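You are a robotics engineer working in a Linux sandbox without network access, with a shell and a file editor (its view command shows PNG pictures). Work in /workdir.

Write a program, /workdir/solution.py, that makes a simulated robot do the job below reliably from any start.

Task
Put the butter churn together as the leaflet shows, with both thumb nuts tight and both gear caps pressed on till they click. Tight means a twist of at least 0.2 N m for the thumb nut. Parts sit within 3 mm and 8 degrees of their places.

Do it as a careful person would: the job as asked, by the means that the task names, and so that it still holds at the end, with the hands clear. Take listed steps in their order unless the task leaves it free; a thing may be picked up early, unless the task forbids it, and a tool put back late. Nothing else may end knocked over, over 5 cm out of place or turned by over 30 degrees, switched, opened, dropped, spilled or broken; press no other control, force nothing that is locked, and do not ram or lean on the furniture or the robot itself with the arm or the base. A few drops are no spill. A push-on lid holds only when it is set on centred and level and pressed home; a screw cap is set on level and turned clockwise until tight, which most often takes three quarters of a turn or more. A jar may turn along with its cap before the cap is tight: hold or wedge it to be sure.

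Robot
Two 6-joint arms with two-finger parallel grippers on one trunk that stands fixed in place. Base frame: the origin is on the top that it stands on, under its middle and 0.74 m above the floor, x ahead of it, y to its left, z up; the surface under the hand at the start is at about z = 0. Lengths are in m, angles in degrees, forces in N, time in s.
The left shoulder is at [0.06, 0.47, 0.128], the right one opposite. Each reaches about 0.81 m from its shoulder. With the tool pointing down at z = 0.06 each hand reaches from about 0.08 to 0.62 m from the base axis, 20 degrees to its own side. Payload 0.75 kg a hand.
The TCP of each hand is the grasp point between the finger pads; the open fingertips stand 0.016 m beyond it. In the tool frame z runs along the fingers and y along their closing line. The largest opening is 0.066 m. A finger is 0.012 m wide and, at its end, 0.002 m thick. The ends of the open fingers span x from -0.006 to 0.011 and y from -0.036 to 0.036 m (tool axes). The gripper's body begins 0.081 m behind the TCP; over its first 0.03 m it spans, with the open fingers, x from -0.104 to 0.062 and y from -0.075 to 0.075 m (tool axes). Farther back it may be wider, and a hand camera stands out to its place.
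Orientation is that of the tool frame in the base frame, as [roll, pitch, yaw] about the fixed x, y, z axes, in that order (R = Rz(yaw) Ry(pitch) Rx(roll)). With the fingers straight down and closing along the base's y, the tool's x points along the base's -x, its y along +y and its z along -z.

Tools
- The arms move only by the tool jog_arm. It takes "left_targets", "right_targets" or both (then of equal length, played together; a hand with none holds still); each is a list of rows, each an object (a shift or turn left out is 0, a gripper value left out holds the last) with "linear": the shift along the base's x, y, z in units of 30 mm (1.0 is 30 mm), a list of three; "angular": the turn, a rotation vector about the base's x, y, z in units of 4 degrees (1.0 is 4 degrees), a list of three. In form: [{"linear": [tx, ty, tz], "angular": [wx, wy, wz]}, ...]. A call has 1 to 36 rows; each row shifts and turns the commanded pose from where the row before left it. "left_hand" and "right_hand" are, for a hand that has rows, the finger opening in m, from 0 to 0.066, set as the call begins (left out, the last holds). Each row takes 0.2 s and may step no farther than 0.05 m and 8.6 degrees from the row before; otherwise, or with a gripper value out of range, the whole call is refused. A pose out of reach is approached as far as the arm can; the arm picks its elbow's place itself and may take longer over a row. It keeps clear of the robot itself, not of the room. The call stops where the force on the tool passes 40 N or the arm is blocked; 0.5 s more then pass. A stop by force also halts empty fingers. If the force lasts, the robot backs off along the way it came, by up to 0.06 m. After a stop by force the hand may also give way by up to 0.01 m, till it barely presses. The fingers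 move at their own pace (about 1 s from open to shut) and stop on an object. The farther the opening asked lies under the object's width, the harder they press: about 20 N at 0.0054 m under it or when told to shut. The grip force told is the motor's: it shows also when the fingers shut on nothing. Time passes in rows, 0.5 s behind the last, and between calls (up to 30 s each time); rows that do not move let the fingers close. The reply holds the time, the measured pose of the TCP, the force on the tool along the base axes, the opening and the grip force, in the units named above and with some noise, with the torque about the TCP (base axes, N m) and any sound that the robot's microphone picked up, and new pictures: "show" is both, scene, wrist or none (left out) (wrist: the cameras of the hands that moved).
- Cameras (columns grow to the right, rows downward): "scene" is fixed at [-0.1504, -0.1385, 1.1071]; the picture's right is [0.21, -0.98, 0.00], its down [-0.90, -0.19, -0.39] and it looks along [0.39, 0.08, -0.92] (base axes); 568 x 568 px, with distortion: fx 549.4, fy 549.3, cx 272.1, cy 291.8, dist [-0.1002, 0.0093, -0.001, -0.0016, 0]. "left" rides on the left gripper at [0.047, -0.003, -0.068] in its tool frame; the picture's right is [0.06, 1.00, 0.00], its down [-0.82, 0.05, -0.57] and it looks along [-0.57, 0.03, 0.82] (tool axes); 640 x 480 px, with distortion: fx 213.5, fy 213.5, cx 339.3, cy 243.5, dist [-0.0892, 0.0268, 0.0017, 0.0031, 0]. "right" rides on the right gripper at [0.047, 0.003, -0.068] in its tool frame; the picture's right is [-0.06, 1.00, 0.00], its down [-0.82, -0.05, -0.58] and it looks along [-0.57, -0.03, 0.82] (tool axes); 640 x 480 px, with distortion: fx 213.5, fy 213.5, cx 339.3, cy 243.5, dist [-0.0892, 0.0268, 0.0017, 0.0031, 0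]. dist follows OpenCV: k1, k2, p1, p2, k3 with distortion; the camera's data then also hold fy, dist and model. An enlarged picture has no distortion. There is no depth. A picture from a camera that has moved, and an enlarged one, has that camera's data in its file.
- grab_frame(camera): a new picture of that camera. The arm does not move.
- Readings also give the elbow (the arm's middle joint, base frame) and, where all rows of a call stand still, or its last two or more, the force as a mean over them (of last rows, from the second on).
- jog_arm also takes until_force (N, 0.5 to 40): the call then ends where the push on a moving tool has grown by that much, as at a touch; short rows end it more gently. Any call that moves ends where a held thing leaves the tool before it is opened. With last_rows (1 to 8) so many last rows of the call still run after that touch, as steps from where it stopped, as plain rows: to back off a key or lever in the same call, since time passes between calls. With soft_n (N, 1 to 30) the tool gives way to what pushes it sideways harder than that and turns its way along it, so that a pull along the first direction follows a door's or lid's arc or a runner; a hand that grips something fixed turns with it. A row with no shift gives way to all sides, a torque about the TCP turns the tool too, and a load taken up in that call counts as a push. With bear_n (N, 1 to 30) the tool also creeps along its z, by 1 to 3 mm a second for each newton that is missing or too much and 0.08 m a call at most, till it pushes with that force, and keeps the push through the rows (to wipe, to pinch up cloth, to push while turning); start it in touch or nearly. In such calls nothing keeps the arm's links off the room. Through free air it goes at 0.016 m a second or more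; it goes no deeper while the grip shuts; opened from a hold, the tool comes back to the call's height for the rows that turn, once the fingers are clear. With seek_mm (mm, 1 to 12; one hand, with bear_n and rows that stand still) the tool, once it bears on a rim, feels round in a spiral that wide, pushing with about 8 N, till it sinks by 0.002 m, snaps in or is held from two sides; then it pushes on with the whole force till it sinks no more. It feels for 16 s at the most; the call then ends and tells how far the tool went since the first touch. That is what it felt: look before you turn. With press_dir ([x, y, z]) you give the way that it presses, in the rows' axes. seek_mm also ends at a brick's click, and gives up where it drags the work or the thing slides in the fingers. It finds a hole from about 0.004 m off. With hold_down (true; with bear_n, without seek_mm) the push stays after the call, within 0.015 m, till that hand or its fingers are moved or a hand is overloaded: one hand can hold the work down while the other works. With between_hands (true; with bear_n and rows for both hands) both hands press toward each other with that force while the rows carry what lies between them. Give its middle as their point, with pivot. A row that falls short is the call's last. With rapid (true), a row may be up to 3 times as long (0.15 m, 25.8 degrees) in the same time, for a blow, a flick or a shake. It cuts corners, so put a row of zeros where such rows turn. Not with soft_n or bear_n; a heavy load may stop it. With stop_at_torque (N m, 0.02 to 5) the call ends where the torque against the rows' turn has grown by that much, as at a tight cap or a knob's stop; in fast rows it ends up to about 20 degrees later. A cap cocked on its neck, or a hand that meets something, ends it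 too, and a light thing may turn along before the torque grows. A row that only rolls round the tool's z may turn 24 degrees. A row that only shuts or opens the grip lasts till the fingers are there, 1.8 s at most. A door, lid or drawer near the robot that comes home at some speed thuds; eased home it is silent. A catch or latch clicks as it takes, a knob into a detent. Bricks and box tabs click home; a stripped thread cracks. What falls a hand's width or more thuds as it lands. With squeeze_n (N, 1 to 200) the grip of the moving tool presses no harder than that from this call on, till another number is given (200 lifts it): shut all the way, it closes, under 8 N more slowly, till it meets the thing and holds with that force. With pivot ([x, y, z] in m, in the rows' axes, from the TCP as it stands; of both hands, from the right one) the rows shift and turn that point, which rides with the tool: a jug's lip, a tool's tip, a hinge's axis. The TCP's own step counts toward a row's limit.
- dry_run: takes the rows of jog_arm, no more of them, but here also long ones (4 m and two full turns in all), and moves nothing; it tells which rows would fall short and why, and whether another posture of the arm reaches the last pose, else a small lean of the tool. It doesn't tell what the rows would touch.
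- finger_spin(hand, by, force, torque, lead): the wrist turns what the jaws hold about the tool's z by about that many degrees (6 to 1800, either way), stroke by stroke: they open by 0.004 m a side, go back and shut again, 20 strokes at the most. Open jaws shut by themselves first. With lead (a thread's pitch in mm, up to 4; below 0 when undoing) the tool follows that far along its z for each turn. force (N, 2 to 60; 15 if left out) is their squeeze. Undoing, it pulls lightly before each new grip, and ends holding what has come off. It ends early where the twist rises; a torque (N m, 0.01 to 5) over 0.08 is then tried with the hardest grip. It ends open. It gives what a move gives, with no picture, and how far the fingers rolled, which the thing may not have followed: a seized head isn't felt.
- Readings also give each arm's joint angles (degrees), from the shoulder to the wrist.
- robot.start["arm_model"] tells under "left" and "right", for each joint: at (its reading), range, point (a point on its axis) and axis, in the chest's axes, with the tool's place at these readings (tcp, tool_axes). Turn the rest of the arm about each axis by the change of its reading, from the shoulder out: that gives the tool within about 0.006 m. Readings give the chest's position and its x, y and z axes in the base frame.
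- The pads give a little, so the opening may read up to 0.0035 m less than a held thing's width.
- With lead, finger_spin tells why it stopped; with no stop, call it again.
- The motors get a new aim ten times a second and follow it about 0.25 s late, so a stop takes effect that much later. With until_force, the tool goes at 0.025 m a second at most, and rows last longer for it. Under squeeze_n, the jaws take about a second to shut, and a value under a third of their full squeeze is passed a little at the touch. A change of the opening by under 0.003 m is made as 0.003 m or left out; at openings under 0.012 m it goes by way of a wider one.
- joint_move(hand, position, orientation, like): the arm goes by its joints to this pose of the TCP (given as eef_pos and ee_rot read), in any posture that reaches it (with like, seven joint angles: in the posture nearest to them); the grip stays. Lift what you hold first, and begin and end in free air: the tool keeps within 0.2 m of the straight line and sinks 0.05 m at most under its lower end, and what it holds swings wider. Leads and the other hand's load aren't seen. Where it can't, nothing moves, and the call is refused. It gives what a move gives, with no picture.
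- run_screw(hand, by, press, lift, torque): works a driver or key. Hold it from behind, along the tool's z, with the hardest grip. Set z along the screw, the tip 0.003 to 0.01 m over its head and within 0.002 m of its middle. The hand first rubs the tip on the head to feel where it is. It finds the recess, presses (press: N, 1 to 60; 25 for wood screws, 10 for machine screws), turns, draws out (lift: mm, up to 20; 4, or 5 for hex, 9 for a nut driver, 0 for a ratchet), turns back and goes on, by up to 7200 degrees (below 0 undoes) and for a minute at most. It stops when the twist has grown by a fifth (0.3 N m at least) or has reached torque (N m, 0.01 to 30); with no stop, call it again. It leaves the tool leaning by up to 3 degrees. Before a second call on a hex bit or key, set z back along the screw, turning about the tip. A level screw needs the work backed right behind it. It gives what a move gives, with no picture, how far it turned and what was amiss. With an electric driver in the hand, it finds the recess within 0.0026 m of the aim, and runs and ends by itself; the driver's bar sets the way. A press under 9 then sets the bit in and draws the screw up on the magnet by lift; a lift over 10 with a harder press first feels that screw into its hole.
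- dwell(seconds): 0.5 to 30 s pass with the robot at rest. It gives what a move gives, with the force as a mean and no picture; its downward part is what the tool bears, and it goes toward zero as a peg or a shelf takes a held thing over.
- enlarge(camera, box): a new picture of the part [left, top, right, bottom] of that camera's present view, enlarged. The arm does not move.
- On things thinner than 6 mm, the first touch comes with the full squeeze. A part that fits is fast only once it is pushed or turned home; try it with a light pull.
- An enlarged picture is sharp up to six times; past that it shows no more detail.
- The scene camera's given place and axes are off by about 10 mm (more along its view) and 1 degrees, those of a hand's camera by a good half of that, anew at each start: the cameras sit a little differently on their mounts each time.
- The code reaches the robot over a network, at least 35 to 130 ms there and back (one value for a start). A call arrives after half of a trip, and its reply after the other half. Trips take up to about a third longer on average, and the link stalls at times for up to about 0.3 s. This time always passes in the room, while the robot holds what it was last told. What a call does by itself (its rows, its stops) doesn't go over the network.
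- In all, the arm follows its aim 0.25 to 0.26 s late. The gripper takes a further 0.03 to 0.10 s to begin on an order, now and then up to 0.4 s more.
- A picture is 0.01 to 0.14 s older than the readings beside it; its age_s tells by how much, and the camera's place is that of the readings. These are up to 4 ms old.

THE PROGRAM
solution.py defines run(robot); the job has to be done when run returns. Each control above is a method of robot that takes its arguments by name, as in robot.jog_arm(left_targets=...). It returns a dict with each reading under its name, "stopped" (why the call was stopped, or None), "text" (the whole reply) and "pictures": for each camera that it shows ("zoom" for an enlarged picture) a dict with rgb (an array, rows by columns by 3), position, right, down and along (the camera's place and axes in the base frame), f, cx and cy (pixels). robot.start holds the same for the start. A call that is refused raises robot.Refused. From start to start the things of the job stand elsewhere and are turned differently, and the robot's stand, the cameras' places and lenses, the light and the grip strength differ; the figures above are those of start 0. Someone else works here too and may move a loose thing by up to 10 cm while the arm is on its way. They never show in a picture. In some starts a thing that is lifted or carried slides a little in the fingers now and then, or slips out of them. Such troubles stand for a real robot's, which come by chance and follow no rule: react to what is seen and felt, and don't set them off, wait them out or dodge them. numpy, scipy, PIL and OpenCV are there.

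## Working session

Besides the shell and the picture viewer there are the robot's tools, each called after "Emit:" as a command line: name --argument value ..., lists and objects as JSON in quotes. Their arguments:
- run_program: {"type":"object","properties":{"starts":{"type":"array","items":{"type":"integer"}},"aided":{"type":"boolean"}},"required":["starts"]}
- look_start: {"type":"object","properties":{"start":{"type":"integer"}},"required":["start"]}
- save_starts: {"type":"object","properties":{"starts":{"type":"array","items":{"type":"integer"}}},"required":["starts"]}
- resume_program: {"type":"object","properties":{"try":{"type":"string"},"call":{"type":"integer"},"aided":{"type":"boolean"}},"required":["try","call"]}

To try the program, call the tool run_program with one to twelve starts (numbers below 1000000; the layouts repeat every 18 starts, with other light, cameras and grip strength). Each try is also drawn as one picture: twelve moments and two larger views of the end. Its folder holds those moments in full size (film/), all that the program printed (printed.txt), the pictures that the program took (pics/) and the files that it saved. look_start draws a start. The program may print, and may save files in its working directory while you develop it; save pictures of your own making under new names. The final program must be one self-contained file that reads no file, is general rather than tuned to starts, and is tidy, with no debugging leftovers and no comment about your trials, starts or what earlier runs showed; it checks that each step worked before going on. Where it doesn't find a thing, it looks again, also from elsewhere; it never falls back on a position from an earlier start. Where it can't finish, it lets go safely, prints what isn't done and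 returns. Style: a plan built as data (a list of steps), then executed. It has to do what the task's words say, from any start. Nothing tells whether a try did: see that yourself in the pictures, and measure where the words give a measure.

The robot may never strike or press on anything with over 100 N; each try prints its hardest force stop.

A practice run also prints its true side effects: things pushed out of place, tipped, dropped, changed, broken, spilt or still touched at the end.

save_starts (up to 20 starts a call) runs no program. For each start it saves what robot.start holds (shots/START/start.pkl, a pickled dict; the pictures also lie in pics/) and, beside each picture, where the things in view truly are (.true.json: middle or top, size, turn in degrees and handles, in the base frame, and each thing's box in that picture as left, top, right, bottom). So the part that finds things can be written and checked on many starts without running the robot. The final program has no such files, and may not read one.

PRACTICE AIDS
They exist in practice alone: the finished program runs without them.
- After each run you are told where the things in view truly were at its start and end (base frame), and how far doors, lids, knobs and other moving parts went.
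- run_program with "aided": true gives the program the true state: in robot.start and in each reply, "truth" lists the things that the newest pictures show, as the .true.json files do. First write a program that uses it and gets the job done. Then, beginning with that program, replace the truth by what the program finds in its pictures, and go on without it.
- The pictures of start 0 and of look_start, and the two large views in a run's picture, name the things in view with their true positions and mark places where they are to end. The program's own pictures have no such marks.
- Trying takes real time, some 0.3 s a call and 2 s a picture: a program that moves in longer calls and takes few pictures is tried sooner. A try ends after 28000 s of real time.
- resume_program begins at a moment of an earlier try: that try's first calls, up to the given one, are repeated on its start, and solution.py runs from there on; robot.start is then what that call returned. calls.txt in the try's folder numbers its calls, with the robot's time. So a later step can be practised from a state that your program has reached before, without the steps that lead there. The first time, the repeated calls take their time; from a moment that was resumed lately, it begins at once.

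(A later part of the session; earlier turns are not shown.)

```bash
cd /workdir && for s in 1 2 3 4 7 15 16; do echo start $s; grep -E "stroke|INSPECT thumb" runs/026_start$s/log.txt | grep -v "asked 0.15 stopped False" | sed -E 's/  +/ /g; s/ F \[[^]]*\]//; s/TRUE \[[^]]*\] //g; s/ tilt [0-9]+//g; s/miss \[[^]]*\]//; s/stroke //; s/stopped //; s/T \[[^,]*, [^,]*, /T [/' | cut -c1-120; done
```

```text
start 1
[561 671s] INSPECT thumb nut height 6.2  foot 132 yaw 110 foot 0 yaw -85
[568 687s] INSPECT thumb nut height 6.3  foot 132 yaw 110 foot 0 yaw -85
[662 837s] 331 asked 0.15 True spin 79 T [-0.2] open 24.8 29.8 foot 126 yaw 80
[675 852s] 36 asked 0.28 True spin -158 T [0.01] open 25.3 30.2 foot 126 yaw 73
[681 858s] 36 asked 0.28 True spin -163 T [-0.18] open 24.8 29.9 foot 126 yaw 72
[682 861s] 24 asked None False spin -139 T [0.11] open 25.0 30.4 foot 126 yaw 67
[689 867s] INSPECT thumb nut height 0.4  foot 126 yaw 67 foot 0 yaw -87
[737 928s] INSPECT thumb nut height 5.9  foot 132 yaw -161 foot 0 yaw -86
[810 1057s] 331 asked 0.15 True spin 39 T [-0.18] open 24.8 29.8 foot 126 yaw -168
[819 1073s] 36 asked 0.28 False spin -131 T [0.23] open 24.3 29.8 foot 126 yaw 176
[827 1080s] 331 asked 0.15 True spin -160 T [-0.39] open 25.0 30.2 foot 126 yaw 173
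[833 1087s] 36 asked 0.28 True spin -156 T [-0.13] open 24.8 30.1 foot 126 yaw 173
[843 1097s] 36 asked 0.27 True spin -155 T [-0.08] open 24.8 30.2 foot 126 yaw 173
[844 1101s] 24 asked None False spin -132 T [0.08] open 25.2 29.6 foot 126 yaw 170
[851 1106s] INSPECT thumb nut height 0.0  foot 126 yaw 170 foot 0 yaw -88
start 2
[432 489s] INSPECT thumb nut height 6.0  foot 132 yaw 107 foot 0 yaw -80
[439 506s] INSPECT thumb nut height 6.2  foot 132 yaw 107 foot 0 yaw -80
[516 636s] 332 asked 0.15 True spin 111 T [-0.25] open 24.9 30.9 foot 126 yaw 39
[528 654s] 36 asked 0.28 False spin -130 T [-0.17] open 22.3 31.2 foot 126 yaw 31
[537 662s] 331 asked 0.15 True spin -163 T [-0.26] open 24.9 30.8 foot 126 yaw 24
[547 672s] 36 asked 0.28 True spin -159 T [-0.08] open 24.9 31.1 foot 126 yaw 24
[561 684s] 36 asked 0.27 True spin -159 T [-0.09] open 24.9 31.0 foot 126 yaw 24
[562 687s] 24 asked None False spin -136 T [0.11] open 24.9 30.8 foot 126 yaw 23
[569 693s] INSPECT thumb nut height 0.6  foot 126 yaw 23 foot 0 yaw -83
[691 768s] INSPECT thumb nut height 6.4  foot 132 yaw 122 foot 0 yaw -83
[757 894s] 331 asked 0.15 True spin 41 T [-0.23] open 24.9 31.4 foot 126 yaw 118
[766 910s] 36 asked 0.28 False spin -130 T [0.22] open 23.8 31.0 foot 126 yaw 109
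[776 919s] 330 asked 0.15 True spin -161 T [-0.24] open 24.9 30.9 foot 126 yaw 104
[783 928s] 36 asked 0.28 True spin -156 T [-0.06] open 24.9 31.6 foot 126 yaw 103
[789 935s] 36 asked 0.27 True spin -157 T [-0.13] open 24.9 31.1 foot 126 yaw 103
[790 938s] 24 asked None False spin -134 T [0.11] open 24.4 30.5 foot 126 yaw 102
[797 944s] INSPECT thumb nut height 0.4  foot 126 yaw 102 foot 0 yaw -84
start 3
[481 562s] INSPECT thumb nut height 6.4  foot 132 yaw 113 foot 0 yaw -91
[488 581s] INSPECT thumb nut height 6.4  foot 132 yaw 113 foot 0 yaw -91
[560 713s] 331 asked 0.15 True spin 27 T [-0.31] open 24.8 32.3 foot 126 yaw 96
[566 723s] 36 asked 0.28 True spin -151 T [-0.11] open 24.8 32.8 foot 126 yaw 96
[580 738s] 36 asked 0.28 True spin -151 T [-0.16] open 24.8 32.3 foot 126 yaw 96
[581 741s] 24 asked None False spin -129 T [0.39] open 25.8 33.6 foot 126 yaw 87
[588 747s] INSPECT thumb nut height 0.5  foot 126 yaw 87 foot 0 yaw -90
[644 821s] INSPECT thumb nut height 7.3  foot 132 yaw 0 foot 0 yaw -90
[719 958s] 331 asked 0.15 True spin 38 T [-0.29] open 24.8 32.8 foot 126 yaw -20
[729 973s] 36 asked 0.28 True spin -136 T [-0.12] open 24.8 32.2 foot 126 yaw -24
[735 979s] 36 asked 0.28 True spin -165 T [-0.12] open 25.2 33.5 foot 126 yaw -26
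[736 982s] 24 asked None False spin -142 T [0.13] open 24.7 32.9 foot 126 yaw -32
[743 989s] INSPECT thumb nut height 1.3  foot 126 yaw -32 foot 0 yaw -95
start 4
[554 615s] INSPECT thumb nut height 5.2  foot 132 yaw 4 foot 0 yaw -90
[643 756s] 331 asked 0.15 True spin 58 T [-0.12] open 25.1 21.7 foot 126 yaw -1
[657 774s] 36 asked 0.28 True spin -151 T [-0.04] open 25.1 21.8 foot 126 yaw -6
[669 787s] 36 asked 0.28 True spin -151 T [-0.07] open 25.1 22.2 foot 126 yaw -7
[670 790s] 24 asked None False spin -128 T [0.12] open 25.1 21.3 foot 126 yaw -8
[677 796s] INSPECT thumb nut height -0.4  foot 126 yaw -8 foot 0 yaw -89
[751 872s] INSPECT thumb nut height 5.0  foot 132 yaw 47 foot 0 yaw -89
[818 999s] 330 asked 0.15 True spin 26 T [-0.15] open 24.9 22.5 foot 126 yaw 51
[825 1012s] 36 asked 0.28 True spin -141 T [-0.1] open 25.1 21.7 foot 126 yaw 41
[831 1022s] 36 asked 0.28 True spin -140 T [-0.11] open 25.1 22.1 foot 126 yaw 40
[832 1025s] 24 asked None False spin -117 T [0.08] open 25.1 21.6 foot 126 yaw 39
[839 1031s] INSPECT thumb nut height -0.6  foot 126 yaw 39 foot 0 yaw -90
start 7
[585 733s] INSPECT thumb nut height 6.9  foot 132 yaw 89 foot 0 yaw -91
[669 869s] 331 asked 0.15 True spin 58 T [-0.24] open 24.8 32.8 foot 126 yaw 71
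[678 882s] 36 asked 0.28 True spin -153 T [-0.01] open 24.8 32.8 foot 126 yaw 67
[684 889s] 36 asked 0.28 True spin -153 T [-0.12] open 24.8 32.8 foot 126 yaw 66
[685 892s] 24 asked None False spin -130 T [0.37] open 25.8 32.6 foot 126 yaw 56
[692 898s] INSPECT thumb nut height 0.8  foot 126 yaw 56 foot 0 yaw -91
[762 969s] INSPECT thumb nut height 5.8  foot 132 yaw 135 foot 0 yaw -91
[830 1094s] 331 asked 0.15 True spin 71 T [-0.17] open 24.6 33.1 foot 126 yaw 115
[839 1110s] 36 asked 0.28 False spin -131 T [0.3] open 24.8 33.1 foot 126 yaw 103
[845 1116s] 332 asked 0.15 True spin -164 T [-0.4] open 25.1 33.0 foot 126 yaw 94
[852 1123s] 36 asked 0.28 True spin -159 T [-0.16] open 24.8 34.2 foot 126 yaw 94
[859 1130s] 36 asked 0.27 True spin -159 T [-0.07] open 24.8 33.1 foot 126 yaw 94
[860 1134s] 24 asked None False spin -136 T [0.13] open 25.3 33.1 foot 126 yaw 90
[867 1139s] INSPECT thumb nut height 0.2  foot 126 yaw 90 foot 0 yaw -91
start 15
[549 703s] INSPECT thumb nut height 4.9  foot 132 yaw 144 foot 0 yaw -85
[556 722s] INSPECT thumb nut height 4.9  foot 132 yaw 144 foot 0 yaw -85
[644 874s] 331 asked 0.15 True spin -114 T [-0.21] open 24.7 32.6 foot 126 yaw -24
[651 886s] 36 asked 0.28 True spin -138 T [-0.12] open 24.7 32.8 foot 126 yaw -33
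[660 899s] 36 asked 0.28 True spin -133 T [0.02] open 25.0 33.2 foot 126 yaw -37
[661 902s] 24 asked None False spin -110 T [0.11] open 24.7 32.7 foot 126 yaw -41
[668 908s] INSPECT thumb nut height -0.7  foot 126 yaw -41 foot 0 yaw -85
[720 972s] INSPECT thumb nut height 5.8  foot 132 yaw 79 foot 0 yaw -85
[801 1108s] 331 asked 0.15 True spin 58 T [-0.21] open 24.7 33.6 foot 126 yaw 70
[807 1119s] 36 asked 0.28 True spin -148 T [-0.07] open 24.7 32.8 foot 126 yaw 63
[813 1128s] 36 asked 0.28 True spin -147 T [-0.14] open 24.7 33.1 foot 126 yaw 61
[814 1131s] 24 asked None False spin -124 T [0.08] open 25.2 33.5 foot 126 yaw 53
[821 1138s] INSPECT thumb nut height 0.5  foot 126 yaw 53 foot 0 yaw -86
start 16
[492 581s] INSPECT thumb nut height 6.7  foot 132 yaw -91 foot 0 yaw -76
[499 597s] INSPECT thumb nut height 6.8  foot 132 yaw -91 foot 0 yaw -76
[582 735s] 331 asked 0.15 True spin 128 T [-0.21] open 25.0 26.4 foot 126 yaw -155
[596 752s] 36 asked 0.28 True spin -152 T [-0.02] open 25.0 27.1 foot 126 yaw -160
[608 768s] 36 asked 0.28 False spin -130 T [0.11] open 23.8 26.5 foot 126 yaw -161
[622 780s] 331 asked 0.15 True spin -151 T [-0.26] open 25.0 27.0 foot 126 yaw -165
[628 788s] 36 asked 0.27 True spin -146 T [-0.05] open 25.0 27.0 foot 126 yaw -165
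[629 791s] 24 asked None False spin -123 T [0.09] open 24.6 27.1 foot 126 yaw -166
[636 797s] INSPECT thumb nut height 0.9  foot 126 yaw -166 foot 0 yaw -76
[974 955s] INSPECT thumb nut height 6.8  foot 132 yaw 89 foot 0 yaw -76
[1060 1100s] 331 asked 0.15 True spin -57 T [-0.19] open 25.0 27.0 foot 126 yaw -145
[1070 1114s] 36 asked 0.28 True spin -151 T [-0.09] open 25.0 26.8 foot 126 yaw -156
[1076 1121s] 36 asked 0.28 True spin -151 T [-0.06] open 25.0 26.9 foot 126 yaw -156
[1077 1124s] 24 asked None False spin -128 T [0.1] open 25.0 26.9 foot 126 yaw -158
[1084 1130s] INSPECT thumb nut height 1.0  foot 126 yaw -158 foot 0 yaw -79
```

```bash
cd /workdir; ls; wc -l src/*; ls runs | tail -12; diff -rq src /tmp/src_026
```

```text
dev
pics
runs
shots
solution.py
src
start0
tools
   111 src/00_head.py
   184 src/10_shape.py
   211 src/20_view.py
   172 src/30_parts.py
   277 src/40_arm.py
   110 src/50_calibrate.py
   153 src/60_scene.py
   207 src/70_measure.py
   215 src/72_search.py
   164 src/75_ways.py
   176 src/80_hands.py
   248 src/85_steps.py
    87 src/90_job.py
  2315 total
025_start2
025_start4
025_start7
025_start8
026_start1
026_start14
026_start15
026_start16
026_start2
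026_start3
026_start4
026_start7
```

```bash
cd /workdir; cat src/00_head.py src/40_arm.py
```

```text
"""Assembles the butter churn as its leaflet shows.

Lengths are in mm and poses are 4 x 4 matrices. Every part has an edge model that is fitted to
enlarged pictures of the hand cameras: where it lies, how it sits in the fingers and whether it
has gone home. The job itself is the list PLAN at the end of the file.
"""
from contextlib import suppress
from copy import copy
from dataclasses import dataclass
from functools import lru_cache, partial
from itertools import combinations, islice, product

import cv2
import numpy as np
from scipy.spatial import ConvexHull
from scipy.spatial.transform import Rotation

cv2.setNumThreads(1)


class Setback(Exception):
    """Something did not go as planned, and the step has to be begun anew."""


class Lost(Setback):
    """A thing is not where it was thought to be, so the table has to be searched again."""


class Doubt(Setback):
    """A fastening looks right, but the hand has not felt or heard that it holds."""


# ---------------------------------------------------------------- poses

X, Y, Z = np.eye(3)


def unit(v):
    v = np.asarray(v, float)
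    return v / np.maximum(np.linalg.norm(v, axis=-1, keepdims=True), 1e-12)


def limited(v, length):
    return unit(v) * min(np.linalg.norm(v), length)


def rotation(vector):
    """The rotation matrix of a rotation vector in radians."""
    return cv2.Rodrigues(np.asarray(vector, float))[0]


def rotation_vector(matrix):
    return Rotation.from_matrix(matrix[:3, :3]).as_rotvec()


def pose(position=(0, 0, 0), axes=None):
    result = np.eye(4)
    result[:3, 3] = position
    if axes is not None:
        result[:3, :3] = axes[:3, :3]
    return result


def shift(x=0.0, y=0.0, z=0.0):
    return pose((x, y, z))


def turn(axis, degrees):
    return pose(axes=rotation(unit(axis) * np.radians(degrees)))


def inverse(frame):
    return np.linalg.inv(frame)


def apply(frame, points):
    return np.asarray(points, float) @ frame[:3, :3].T + frame[:3, 3]


def moved(frame, step):
    """The frame after a step (shift, rotation vector) in its own axes."""
    return frame @ pose(step[:3], rotation(step[3:]))


def difference(frame, other):
    """The step in the frame's own axes that leads to the other frame."""
    relative = inverse(frame) @ other
    return np.r_[relative[:3, 3], rotation_vector(relative)]


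def angle_between(a, b):
    return np.degrees(np.arccos(np.clip(unit(a) @ unit(b), -1, 1)))


def swing(a, b):
    """The smallest turn that takes direction a to direction b."""
    axis = np.cross(a, b)
    return turn(axis if np.linalg.norm(axis) > 1e-9 else X, angle_between(a, b))


def heading(frame):
    return np.degrees(np.arctan2(frame[1, 0] - frame[0, 1], frame[0, 0] + frame[1, 1]))


def wrapped(degrees, period=360.0):
    return (degrees + period / 2) % period - period / 2


def polar(radius, degrees):
    angle = np.radians(degrees)
    return np.stack(np.broadcast_arrays(radius * np.cos(angle), radius * np.sin(angle)), -1)


# ---------------------------------------------------------------- arms

ELBOW_ROOM = 566


class Linkage:
    """An arm's geometry. Its six angles, in degrees, are waist, shoulder and elbow, then roll,
    pitch and spin of the wrist; all are zero when the arm points straight ahead."""

    TOOL = pose(axes=np.array([[0, 0, 1.0], [0, 1, 0], [-1, 0, 0]]))

    def __init__(self, model, chest_height):
        points = np.array(model["point"]) * 1000
        tcp = np.array(model["tcp"]) * 1000
        self.shoulder = points[1] + chest_height * Z
        self.upper, self.fore, self.hand = np.linalg.norm(np.diff([*points[[1, 3, 5]], tcp], axis=0), axis=1)
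        start = self.angles(pose(tcp + chest_height * Z, np.array(model["tool_axes"]).T))
        real = [0, 1, 3, 4, 5, 6]
        self.limits = np.array(model["range"])[real]
        self.limits[1:3] += (start - np.array(model["at"])[real])[1:3, None]
        self.limits[4, 1] -= 5

    def frames(self, angles):
        """The frames of upper arm, forearm and tool."""
        upper = pose(self.shoulder) @ turn(Z, angles[0]) @ turn(Y, angles[1])
        fore = upper @ shift(x=self.upper) @ turn(Y, angles[2]) @ turn(X, angles[3])
        wrist = fore @ shift(x=self.fore) @ turn(Y, angles[4]) @ turn(X, angles[5])
        return upper, fore, wrist @ shift(x=self.hand) @ self.TOOL

    def tool(self, angles):
        return self.frames(angles)[2]

    def angles(self, tool):
        x, y, z = tool[:3, 3] - self.hand * tool[:3, 2] - self.shoulder
        bend = np.arccos(np.clip((x * x + y * y + z * z - self.upper ** 2 - self.fore ** 2)
                                 / (2 * self.upper * self.fore), -1, 1))
        rise = np.arctan2(z, np.hypot(x, y)) + np.arctan2(self.fore * np.sin(bend), self.upper + self.fore * np.cos(bend))
        waist = np.arctan2(y, x)
        rest = (rotation(waist * Z) @ rotation((bend - rise) * Y)).T @ tool[:3, :3] @ self.TOOL[:3, :3].T
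        return np.degrees([waist, -rise, bend, np.arctan2(rest[1, 0], -rest[2, 0]),
                           np.arccos(np.clip(rest[0, 0], -1, 1)), np.arctan2(rest[0, 1], rest[0, 2])])

    def slack(self, angles):
        """About how many degrees the arm is from a joint's end, from full stretch, from a straight
        wrist, and from an elbow that sticks out over the table's end."""
        elbow = self.shoulder[1] + self.upper * np.cos(np.radians(angles[1])) * np.sin(np.radians(angles[0]))
        return min(np.min(angles - self.limits[:, 0]), np.min(self.limits[:, 1] - angles),
                   (angles[2] - 20) / 2, angles[4] - 12, 100 - abs(angles[3]), (ELBOW_ROOM - abs(elbow)) / 4)


class Arm:
    """One arm with its hand camera. Poses are true ones unless they are called readings; `aim` is
    the direction that the fingers are told to have."""

    SAG = 1.35

    def __init__(self, robot, name):
        self.robot, self.name = robot, name
        self.linkage = Linkage(robot.start["arm_model"][name], round(1000 * robot.start["chest position"][2]))
        self.offsets = np.zeros(6)
        self.flange = np.eye(4)
        self.lens = View(robot.start["pictures"][name])
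        self.clicks = 0
        self.note(robot.start)
        self.mount = self.told_mount = inverse(self.reading) @ self.lens.frame
        self.mount_score = 0.0
        self.aim = self.unsagged()
        self.jaws = self.opening
        self.load = None

    def note(self, reply):
        position, angles, force = (np.array(reply[f"{self.name}_{key}"]) for key in ("eef_pos", "ee_rot", "wrist_force"))
        self.reading = pose(1000 * position, Rotation.from_euler("xyz", angles, degrees=True).as_matrix())
        self.force = force
        self.opening = 1000 * reply[f"{self.name}_opening"]
        return self.listen(reply)

    def listen(self, reply):
        heard = [line for line in reply["text"].splitlines() if line.startswith("heard")]
        self.clicks += any("click" in line or "snap" in line for line in heard)
        return reply

    def unsagged(self):
        """The direction that the fingers would have if the joints did not give under the arm's weight."""
        hinge = np.cross(Z, self.reading[:3, 3] - self.linkage.shoulder)
        return apply(turn(hinge, -self.SAG), self.reading[:3, 2])

    def unload(self):
        if self.load:
            self.load.place = self.tool @ self.load.grip
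            self.load.grip = self.load = None

    def true(self, reading):
        return self.linkage.tool(self.linkage.angles(reading) + self.offsets) @ self.flange

    def angles(self, tool):
        """The angles that the motors read when the tool truly is at that pose."""
        return self.linkage.angles(tool @ inverse(self.flange)) - self.offsets

    def told(self, tool):
        return self.linkage.tool(self.angles(tool))

    @property
    def tool(self):
        return self.true(self.reading)

    def slack(self, tool):
        return self.linkage.slack(self.angles(tool))

    def reaches(self, tool):
        """Whether the arm can take that pose; close to its own base the robot is asked, with a margin."""
        slack = self.slack(tool)
        if slack < 2 or self.angles(tool)[2] < 130:
            return slack >= 2
        inward = unit((self.linkage.shoulder - tool[:3, 3]) * [1, 1, 0])
        here, there = self.linkage.angles(self.reading), self.angles(pose(10 * inward - 6 * Z) @ tool)
        stops = [self.linkage.tool(here + share * (there - here)) for share in np.linspace(0, 1, 7)]
        steps = [change(*pair) for pair in zip(stops, stops[1:])]
        return "fall short" not in self.robot.dry_run(**{f"{self.name}_targets": as_rows(steps)})["text"]

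    def raised(self, tool, height, inward=0.0):
        """That pose at least so high, and drawn toward the shoulder as asked or as reach demands."""
        home = (self.linkage.shoulder - tool[:3, 3]) * [1, 1, 0]
        inward = min(inward, max(np.linalg.norm(home) - 220, 0))
        for extra in range(0, 200, 10):
            result = pose(max(height - tool[2, 3], 0) * Z + (inward + extra) * unit(home)) @ tool
            if self.slack(result) > min(3, self.slack(tool) - 0.01):
                return result
        return tool

    def sweep(self, first, last):
        """Joint angles from first to last, in steps that a row can take."""
        shares = np.linspace(0, 1, 7)
        tools = [self.linkage.tool(first + share * (last - first)) for share in shares]
        count = int(6 * max(max(gap(a, b) / 36, twist(a, b) / 7.5) for a, b in zip(tools, tools[1:]))) + 1
        return [first + (last - first) * (i + 1) / count for i in range(count)]

    def play(self, steps, jaws=None, **options):
        """Moves the command by the steps, one for each row: a shift and a rotation vector in base
        axes. Tells whether the rows were ended by the twist that was asked for."""
        if jaws is not None:
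            self.jaws = float(np.clip(jaws, 0, 66))
            options[f"{self.name}_hand"] = self.jaws / 1000
        for batch in np.split(np.array(steps), range(36, len(steps), 36)):
            reply = self.note(self.robot.jog_arm(**{f"{self.name}_targets": as_rows(batch)}, **options))
            if reply["stopped"] or "out of reach" in reply["text"]:
                return self.ended_early(reply["stopped"] or "")
            for step in batch:
                self.aim = rotation(step[3:]) @ self.aim
        return False

    def ended_early(self, reason):
        self.aim = self.unsagged()
        twisted, slipped = "the torque grew" in reason, "left the tool" in reason
        if slipped and self.load:
            self.unload()
            raise Lost(f"a part slipped out of the {self.name} hand")
        if reason and not twisted and not slipped:
            raise Setback(f"the {self.name} arm was stopped: {reason}")
        return twisted

    def follow(self, readings, jaws=None):
        self.play([change(*pair) for pair in zip([self.reading] + readings, readings)], jaws)

    def go(self, goal, stride):
        """Moves straight toward the goal, by as much as the tool is short of it."""
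        self.follow(between(self.reading, self.told(goal), stride))

    def nudge(self, way, spin=(0, 0, 0)):
        self.play([np.r_[limited(way, 40), limited(spin, np.radians(5))]])

    def relax(self):
        """Takes back the sideways pull that was needed to overcome the joints' friction."""
        self.nudge(limited(0.5 * self.force * [1, 1, 0], 3.5))

    def settle(self, goal, within):
        """Works the tool through the joints' friction to a goal close by."""
        for _ in range(8):
            if gap(self.tool, goal) > within:
                self.nudge(*np.split(0.8 * change(self.tool, goal), 2))
        self.relax()

    def back_off(self):
        """Takes a push away, till the tool begins to rise."""
        height = self.reading[2, 3]
        for _ in range(12):
            if self.reading[2, 3] < height + 3:
                self.nudge(10 * Z)

    @property
    def spin(self):
        return self.linkage.angles(self.reading)[5]

    def roll(self, degrees, stride, sinking=0.0, **options):
        """Turns the hand about its own axis, clockwise as seen from the wrist, and lowers it meanwhile."""
        count = int(abs(degrees) / stride) + 1
        return self.play([np.r_[-sinking * Z, self.aim * np.radians(degrees)] / count] * count, **options)

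    def hold(self, rows, **options):
        self.play(np.zeros((rows, 6)), **options)

    def grip(self, jaws):
        """Opens or shuts the fingers and waits for them."""
        self.hold(2 + int(abs(jaws - self.opening) / 15), jaws=jaws)

    def picture(self, around=None, radius=0.0):
        """A new picture, if asked enlarged to a ball round that point."""
        if around is None:
            picture = self.listen(self.robot.grab_frame(camera=self.name))["pictures"][self.name]
        else:
            self.lens.frame = self.tool @ self.mount
            half = np.clip(radius * self.lens.scale(around), 40, 230) * np.array([4 / 3, 1])
            size = np.array([self.lens.width, self.lens.height])
            middle = np.clip(self.lens.project(around), half, size - half)
            box = np.r_[middle - half, middle + half].round().astype(int).tolist()
            picture = self.listen(self.robot.enlarge(camera=self.name, box=box))["pictures"]["zoom"]
        view = View(picture)
        view.arm, view.reading = self, view.frame @ inverse(self.told_mount)
        view.screens = self.screens(self.posed(view).tool)
        return view

    def survey_picture(self):
        """A new picture of the whole view, with the fingers marked on it."""
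        view = self.picture()
        view.cover(fingers(round(self.opening)), view.tool)
        view.screens = view.screens[len(fingers(0)):]
        return view

    def screens(self, tool):
        """What rides with the hand and hides things from its camera."""
        load = [(self.load.kind.shape, tool @ self.load.grip)] if self.load else []
        return [(finger, tool) for finger in fingers(round(self.opening))] + load

    def foreseen(self, tool):
        """The camera's view from that pose, without a picture."""
        view = copy(self.lens)
        view.frame, view.screens = tool @ self.mount, self.screens(tool)
        return view

    def posed(self, view):
        view.tool = self.true(view.reading)
        view.frame = view.tool @ self.mount
        return view


def as_rows(steps):
    return [{"linear": (step[:3] / 30).tolist(), "angular": (np.degrees(step[3:]) / 4).tolist()} for step in np.array(steps)]


def gap(first, second):
    return np.linalg.norm(first[:3, 3] - second[:3, 3])


def twist(first, second):
    """The angle of the turn from one pose to another."""
    return np.degrees(np.linalg.norm(change(first, second)[3:]))


def change(start, end):
    """The shift and the rotation vector, in base axes, from one pose to another."""
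    return np.r_[end[:3, 3] - start[:3, 3], rotation_vector(end[:3, :3] @ start[:3, :3].T)]


def between(start, end, stride):
    """Poses along the straight way, the end included."""
    way, spin = np.split(change(start, end), 2)
    count = int(max(gap(start, end) / stride, twist(start, end) / 7)) + 1
    return [pose(start[:3, 3] + share * way, rotation(share * spin) @ start[:3, :3])
            for share in np.arange(1, count + 1) / count]


def upright(position, azimuth=0.0, lean=0.0):
    """A tool pose with the fingers down. The camera looks toward the azimuth; a lean tips the
    fingers that way too."""
    return pose(position) @ turn(Z, azimuth) @ turn(Y, 180 - lean)
```

```bash
cd /workdir; cat src/80_hands.py src/85_steps.py
```

```text
# ---------------------------------------------------------------- taking and setting down

class Descent:
    """Lowers a tool on the plumb line through its goal. The arm is soft, so it has met something
    when it falls behind its command and reads more than the force of its own friction."""

    def __init__(self, arm, goal):
        self.arm, self.goal = arm, goal
        self.behind = self.friction = 0.0

    @property
    def height(self):
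        return self.arm.tool[2, 3] - self.goal[2, 3]

    @property
    def astray(self):
        return np.linalg.norm(self.arm.tool[:2, 3] - self.goal[:2, 3])

    @property
    def push(self):
        return self.arm.force[2] - self.friction

    def step(self, down, steering):
        before, miss = self.height, change(self.arm.tool, self.goal)
        self.arm.nudge(np.r_[steering * miss[:2], -down], 0.5 * miss[3:] * (steering > 0))
        self.behind = max(0.0, self.behind + down - (before - self.height))
        if before - self.height > 0.7 * down > 1:
            self.friction = np.clip(self.arm.force[2], 0, 6)

    def approach(self, height, within):
        """Comes down through free air to that height, and at most `within` mm off the line."""
        for retreat in (10, 10, 0):
            for _ in range(16):
                room = self.height - height
                if room < 1.5 and self.astray < within or room < -1:
                    break
                self.step(np.clip(room / (1.5 if self.astray < within else 3), 0, 10), 0.6)
            self.behind = 0.0
            if self.astray < within or not retreat:
                return self.arm.relax()
            self.arm.nudge(retreat * Z)

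    def sink(self, height, stride=3.0, patience=8.0):
        """Goes on down to that height; False if something stops the tool first."""
        while self.height > height + 0.4:
            if self.push > patience or self.behind > (patience if self.push > 2 else 12):
                return False
            self.step(np.clip(self.height - height + 0.5, 1.5, stride), 0.5 * (self.push < 2.5))
            self.behind *= 0.9
        return True

    def wiggle(self, point, degrees):
        """Turns to and fro about the plumb line through that point, and keeps the push meanwhile."""
        arm, before = self.arm, self.height
        arm.follow([arm.told(pose(point) @ turn(Z, degrees * np.sin(phase)) @ pose(-point) @ arm.tool)
                    for phase in np.linspace(0, 2 * np.pi, 21)[1:]])
        self.behind = max(0.0, self.behind - (before - self.height))

    def ease(self, extra=0.0):
        self.arm.nudge((self.behind + extra) * Z)
        self.behind = 0.0


def headroom(thing):
    """How far above its grip the tool has to be for the fingertips to clear the part."""
    return apply(thing.place, thing.kind.hull.corners)[:, 2].max() + 8 - apply(thing.place, thing.kind.grip)[2]


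def overlooking(point):
    return [upright(point, azimuth, lean) for azimuth in range(-180, 180, 20) for lean in (0, 20, 40)]


def look_at(scene, thing, way):
    """Looks closely at a loose part, if there is a way to take it then from above that grip."""
    if way.arm:
        arm, hover = way.arm, shift(z=headroom(thing) + 20) @ thing.place @ inverse(way.grip)
    else:
        arm, hover = Planner(scene, thing).best_pose(overlooking(thing.middle + (thing.kind.size + 45) * Z), 0, 66)
    scene.travel(arm, hover, 66)
    measure_loose(scene, arm, thing, hover)


def lift_clear(scene, arm):
    """Lifts the held part straight up, off any guide that it may be on."""
    thing = arm.load
    corners, obstacles = apply(arm.tool @ thing.grip, thing.kind.hull.corners), scene.obstacles()
    below = np.linalg.norm(obstacles[:, :2] - corners[:, :2].mean(0), axis=1) < thing.kind.radius
    rise = np.max(obstacles[below, 2], initial=0) + 15 - corners[:, 2].min()
    arm.go(shift(z=np.clip(rise, 20, 140)) @ arm.tool, 8)


def take(scene, thing, way):
    """Pinches the part and lifts it."""
    arm, tool, rise = way.arm, thing.place @ inverse(way.grip), headroom(thing)
    scene.misses.append((thing.kind, arm, tool))
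    scene.travel(arm, shift(z=rise + 16) @ tool, way.jaws)
    thing.seen_by = None
    descent = Descent(arm, tool)
    descent.approach(rise, 1.5)
    if not descent.sink(-0.2, 6) and descent.height > 2.5:
        raise Setback(f"the fingers met something beside the {thing.kind.name}")
    descent.ease()
    thing.origin, thing.grip, arm.load = thing.place, inverse(arm.tool) @ thing.place, thing
    arm.grip(0)
    if not measure_load(arm):
        let_go(arm, arm.tool[2, 3] + rise + 16)
        raise Setback(f"the {thing.kind.name} cannot be made out in the fingers")
    lift_clear(scene, arm)


def let_go(arm, height):
    """Opens the fingers a little and draws them straight up to that height."""
    width = arm.load.kind.width if arm.load else arm.opening
    arm.unload()
    arm.grip(width + 8)
    arm.go(shift(z=max(height - arm.tool[2, 3], 10)) @ arm.tool, 12)


def set_down(scene, arm, end, within=np.inf):
    """Sets the held part down and lets go; False if it is stopped more than `within` mm too high."""
    scene.travel(arm, shift(z=42) @ end @ inverse(arm.load.grip))
    for offset in ((0, 0), *polar(2, np.arange(4) * 90)):
        measure_load(arm)
        descent = Descent(arm, shift(*offset) @ end @ inverse(arm.load.grip))
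        descent.approach(24, 1.2)
        descent.sink(6, 4)
        descent.sink(-8, patience=5)
        if descent.height < within:
            descent.ease()
            let_go(arm, arm.tool[2, 3] + 35)
            return True
        descent.ease(16)
    return False


def set_down_at_once(arm):
    """Lowers the held part where the hand is, till it rests on something, and lets go."""
    descent = Descent(arm, shift(z=-arm.tool[2, 3]) @ arm.tool)
    descent.sink(0, 5)
    descent.ease()
    let_go(arm, arm.tool[2, 3] + 40)


def put_aside(scene, arm, seat):
    """Puts the held part back where it stood or, if it did not stand or has slid, on a bare spot."""
    lift_clear(scene, arm)
    thing, place = arm.load, seat.place(scene)
    planner, home = Planner(scene, thing), thing.origin
    stood = angle_between(home[:3, 2], Z) < 8 and home[2, 3] < PLATE_TOP + 5
    if not (stood and planner.best_end(arm, thing.grip, [(0, home, 30)])[0] < np.inf and set_down(scene, arm, home, 9)):
        options = (planner.best_end(arm, thing.grip, planner.ends_anyhow(spot, place, thing.grip)) for spot in planner.spots(place))
        set_down(scene, arm, next((end for cost, end in options if cost < np.inf and arm.reaches(end @ inverse(thing.grip))), home))


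def fetch(scene, seat):
    """Takes a part for that seat in a grip that suits it, setting it down on the way where that
    helps. Gives the arm that holds it."""
    place = seat.place(scene)
    thing = min(scene.loose(seat.kind), key=lambda thing: gap(thing.place, place) + 1000 * thing.tries)
    thing.tries += 1
    for _ in range(14):
        way = Planner(scene, thing).plan(seat)
        if thing.seen_by is None or way.arm not in (thing.seen_by, None):
            look_at(scene, thing, way)
        elif way.arm:
            take(scene, thing, way)
            if way.direct:
                return way.arm
            set_down(scene, way.arm, way.end)
            scene.misses.pop()
        else:
            break
    thing.seen_by = None
    raise Setback(f"no hand can bring the {thing.kind.name} to its place")


# ---------------------------------------------------------------- putting a part on

SHAFT_PLAY = 5


@dataclass(eq=False)
class Seat:
    """The place of a part, `at` a point of its host. The part meets its guide `entry` mm above that
    and may be let go up to `drop` mm above it, to slide home by its weight. Till it is fastened it
    may stand `proud` by so many mm."""

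    kind: Kind
    host: Kind
    at: tuple
    entry: float
    drop: float = 0
    proud: float = 3.5

    def place(self, scene):
        """The seat, on the plumb line through the guide's mouth."""
        host = scene.fitted(self.host)[0].place
        spin = heading(host) + (meshing(scene) if self.kind is WHEEL else 0)
        return pose(apply(host, self.at + self.entry * Z) - self.entry * Z) @ turn(Z, spin)

    def ends(self, place):
        return [(drop / 8, shift(z=drop) @ place @ turn(Z, spin), self.entry + 10 - drop)
                for spin in range(0, 360, self.kind.period or 15) for drop in {0, self.drop / 2, self.drop}]


def meshing(scene):
    """By how many degrees the crank wheel has to be turned on the lid to mesh with the small gear."""
    gear, lid = (heading(scene.fitted(kind)[0].place) for kind in (GEAR, LID))
    return -wrapped(gear - lid, GEAR.ripple) * WHEEL.ripple / GEAR.ripple


def churn_top(scene):
    return max(apply(part.place, part.kind.height * Z)[2] for part in scene.fitted())


def bring(scene, arm, seat):
    """Brings the held part above its guide and measures both. Gives the part's turn on its seat,
    and the height above the seat at which it may be let go."""
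    thing, place = arm.load, seat.place(scene)
    cost, end = Planner(scene, thing).best_end(arm, thing.grip, seat.ends(place))
    if cost == np.inf:
        raise Setback(f"the {thing.kind.name} sits askew in the fingers")
    within = inverse(place) @ end
    spin, drop = pose(axes=within), within[2, 3]
    stand, host = scene.fitted(STAND)[0], scene.fitted(seat.host)[0]

    def hover_at(height):
        tool = seat.place(scene) @ spin @ inverse(thing.grip)
        tool = arm.raised(tool, tool[2, 3] + height)
        scene.travel(arm, tool)
        return tool

    if place[2, 3] + seat.entry < JAR_TOP:
        hover = hover_at(STUD_TOP + 10 - place[2, 3])
        measure_churn(scene, stereo(scene, arm, hover, churn_shape(scene), stand.place, [stand.middle], 100), 2, 15)
    hover = hover_at(seat.entry + 28)
    measure_load(arm)
    mouths = apply(seat.place(scene), [(*hole, seat.entry - 5) for hole in thing.kind.holes])
    views = stereo(scene, arm, hover, churn_shape(scene), stand.place, mouths, 32)
    measure_churn(scene, views, 0.3 * len(mouths) ** 2, 8)
    if host is not stand:
        prior = firmness(0.4, 0.3, 1, 5) if host.kind is SHAFT else firmness(0.6, 0.3, 0.2, 0.3)
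        host.place = measure_fitted(scene, views, host, [host.place], prior, 2).place
    hover_at(seat.entry + 28)
    return spin, drop


def square_up(scene, arm):
    """Turns the held part, and with it the shaft, square to the stand. The turn goes on by the
    play between the two and comes back."""
    shaft, tool, part = scene.fitted(SHAFT)[0], arm.tool, arm.tool @ arm.load.grip
    square = heading(scene.fitted(STAND)[0].place)
    askew, own = (wrapped(heading(place) - square, 90) for place in (shaft.place, part))
    if max(abs(askew), abs(own)) > 2.5:
        for beyond in np.sign(askew) * SHAFT_PLAY * np.array([1, 1, 0, 0]):
            arm.go(pose(part[:3, 3]) @ turn(Z, -own - beyond) @ pose(-part[:3, 3]) @ tool, 2)
        shaft.place = shaft.place @ turn(Z, -askew)


def lower(scene, arm, seat):
    """Lowers the held part on its guide. Where it catches, it is wiggled, or lifted a little and
    tried again a shade to the side."""
    kind = seat.kind
    spin, drop = bring(scene, arm, seat)
    place, height = seat.place(scene) @ spin, seat.entry + 4
    offsets = (0, 0), (0, 0), *polar(1.1, np.array([0, 120, 240])), *polar(1.8, np.array([60, 180, 300]))
    for offset, phase in zip(offsets, (0, 1.5, -1.5, 3, -3, 4.5, -4.5, 0)):
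        if not measure_load(arm):
            raise Setback(f"the {kind.name} cannot be made out in the fingers")
        descent = Descent(arm, shift(*offset) @ place @ turn(Z, phase * (kind is WHEEL)) @ inverse(arm.load.grip))
        if angle_between(arm.tool[:3, 2], descent.goal[:3, 2]) > 12:
            raise Setback(f"the {kind.name} has tipped in the fingers")
        descent.approach(height, 0.7)
        descent.sink(max(height - 8, drop), 2)
        for degrees in (0, 7, 14) if kind.period == 90 else (0,):
            if degrees:
                descent.wiggle(place[:3, 3], degrees)
            if descent.sink(drop or -1.5, 3.5) or descent.height < drop + seat.proud:
                descent.ease()
                return square_up(scene, arm) if kind in (PADDLE, GEAR) else None
        height = descent.height + 3
        descent.ease(9)
    raise Setback(f"the {kind.name} does not go on")


def inspect(scene, arm, seat, thing):
    """Looks at the part and tells how high it stands above its seat; it counts as endlessly high
    if it is not on its guide."""
    kind, stand = thing.kind, scene.fitted(STAND)[0]

    def home():
        place = seat.place(scene)
        return place @ turn(Z, heading(inverse(place) @ thing.place))

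    views = stereo(scene, arm, arm.raised(arm.tool, churn_top(scene) + 35), kind.shape, home(),
                   [apply(home(), kind.middle)], max(1.15 * kind.size + 10, 35))
    measure_churn(scene, [arm.picture(apply(stand.place, 100 * Z), 110)] + views, 2, 10, [(kind.shape, home())] * (not thing.fitted))
    heights = np.linspace(0, seat.entry, 2 + int(seat.entry / 8))
    guesses = [guess for height in heights for guess in spun(kind, shift(z=height) @ home())]
    found = measure_fitted(scene, views, thing, guesses, firmness(1.5, 5, 2, 5), 0)
    thing.place, thing.seen_by = found.place, arm
    miss = difference(home(), found.place)
    if found.score < 0.3 or np.linalg.norm(miss[:2]) > 2.8 or thing.tilt > 6 or miss[2] < -3:
        return np.inf
    return miss[2]


def check(scene, seat, proud, arm=None):
    """Makes sure that the part is on its guide, and stands no higher than that above its seat."""
    thing = scene.seated[seat]
    if arm is None:
        point = np.r_[seat.place(scene)[:2, 3], churn_top(scene) + 45]
        arm, hover = Planner(scene, thing).best_pose(overlooking(point), 0, 66)
        scene.travel(arm, hover, 66)
    height = inspect(scene, arm, seat, thing)
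    if height > seat.proud:
        thing.fitted, thing.seen_by = False, None
        del scene.seated[seat]
        raise Setback(f"the {thing.kind.name} is not on its seat")
    thing.place, thing.fitted = pose(thing.place[:3, 3]) @ turn(Z, heading(thing.place)), True
    if height > proud:
        raise Setback(f"the {thing.kind.name} is not yet down")


def put_on(scene, seat):
    """Takes a part, puts it on its guide and sees that it has gone down."""
    if seat in scene.seated:
        return check(scene, seat, seat.proud)
    if not scene.loose(seat.kind):
        raise Lost(f"no {seat.kind.name} is to be seen")
    arm = fetch(scene, seat)
    thing, clicks = arm.load, arm.clicks
    try:
        lower(scene, arm, seat)
    except Lost:
        if arm.load or np.linalg.norm((thing.place - seat.place(scene))[:2, 3]) > 12:
            raise
    scene.seated[seat] = thing
    let_go(arm, max(churn_top(scene), apply(thing.place, seat.kind.height * Z)[2]) + 35)
    thing.clicked = arm.clicks > clicks
    check(scene, seat, seat.proud, arm)
    scene.misses.clear()


# ---------------------------------------------------------------- fastening

def come_above(scene, seat, tools, jaws):
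    """Brings the handiest arm above one of the tool poses, which are given from the part's origin.
    Gives the descent to that pose."""
    thing = scene.seated[seat]
    arm, tool = Planner(scene, thing).best_pose([pose(thing.place[:3, 3]) @ tool for tool in tools], 30, jaws)
    tool = pose(-thing.place[:3, 3]) @ tool
    if thing.seen_by is not arm:
        scene.travel(arm, pose(thing.place[:3, 3] + 30 * Z) @ tool, 50)
        check(scene, seat, seat.proud, arm)
    scene.travel(arm, pose(thing.place[:3, 3] + 25 * Z) @ tool, jaws)
    thing.seen_by = None
    return Descent(arm, pose(thing.place[:3, 3]) @ tool)


NUT_PINCH, WRIST_END = 19.5 * Z, 166
FIRST_TWIST, PROOF_TWISTS = 0.15, (0.28, 0.28, 0.27, 0.26, 0.25, 0.24, 0.23, 0.22, 0.21, 0.21)


def pinch_nut(scene, arm, nut):
    """Winds the open hand back, centres it on the nut by sight and shuts it."""
    arm.grip(NUT.width + 12)
    arm.roll(-WRIST_END - arm.spin, 22)
    view = arm.picture(nut.middle, 30)
    found = best_fit([view], NUT.shape, spun(NUT, nut.place), firmness(3, 1.5, 0.5, 8), 10)
    if found.score < 0.4:
        raise Setback("the thumb nut is not to be seen between the fingers")
    move_churn(scene, shift(*(found.place - nut.place)[:2, 3]) @ scene.fitted(STAND)[0].place)
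    nut.place = pose(found.place[:3, 3]) @ turn(Z, heading(found.place))
    arm.settle(upright(nut.place[:3, 3] + NUT_PINCH, heading(arm.tool @ turn(Y, 180))) @ shift(x=-0.5), 1.2)
    arm.grip(0)
    if abs(arm.opening - NUT.width) > 5:
        raise Setback("the fingers did not shut on the thumb nut")


def tighten(scene, seat):
    """Runs the nut down in long strokes. Once it resists, it gets short slow ones, till it has twice
    taken more than the twist that makes it tight; less is asked each time that the fingers slip.
    The wrist springs back after a stop, so the last stroke is made without one."""
    descent = come_above(scene, seat, [upright(NUT_PINCH, azimuth) for azimuth in range(-180, 180, 30)], NUT.width + 12)
    arm, nut = descent.arm, scene.seated[seat]
    descent.approach(12, 1.5)
    descent.sink(1, 6)
    asked, proofs, resists = list(PROOF_TWISTS), 0, False
    for stroke in range(30):
        if proofs == 2 or not asked:
            break
        pinch_nut(scene, arm, nut)
        if resists:
            resists = arm.roll(36, 2, stop_at_torque=asked.pop(0))
            proofs += resists
        else:
            resists = arm.roll(WRIST_END - arm.spin, 10, 1.5 if stroke else 5, stop_at_torque=FIRST_TWIST)
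    arm.roll(min(24, WRIST_END - arm.spin), 2)
    let_go(arm, churn_top(scene) + 35)
    check(scene, seat, 2.5, arm)
    if not proofs:
        raise Doubt("the thumb nut was not felt to be tight")


def press(scene, seat):
    """Presses on the cap with the shut fingertips, harder each time, till it clicks."""
    tools = [upright(CAP.height * Z, azimuth, lean) @ pose(-FINGERTIP) for azimuth in range(-180, 180, 15) for lean in (0, 10, 20)]
    descent = come_above(scene, seat, tools, 0)
    arm, cap, clicks = descent.arm, scene.seated[seat], descent.arm.clicks
    descent.approach(4, 0.8)
    descent.sink(-seat.proud, patience=6)
    for force in (13, 18) if cap.clicked else (13, 18, 24):
        if arm.clicks == clicks:
            arm.hold(15, bear_n=force, press_dir=[0, 0, -1])
    arm.back_off()
    let_go(arm, churn_top(scene) + 35)
    cap.clicked |= arm.clicks > clicks
    arm.grip(40)
    check(scene, seat, 2.8, arm)
    if not cap.clicked:
        raise Doubt("the gear cap was not heard to click")
```

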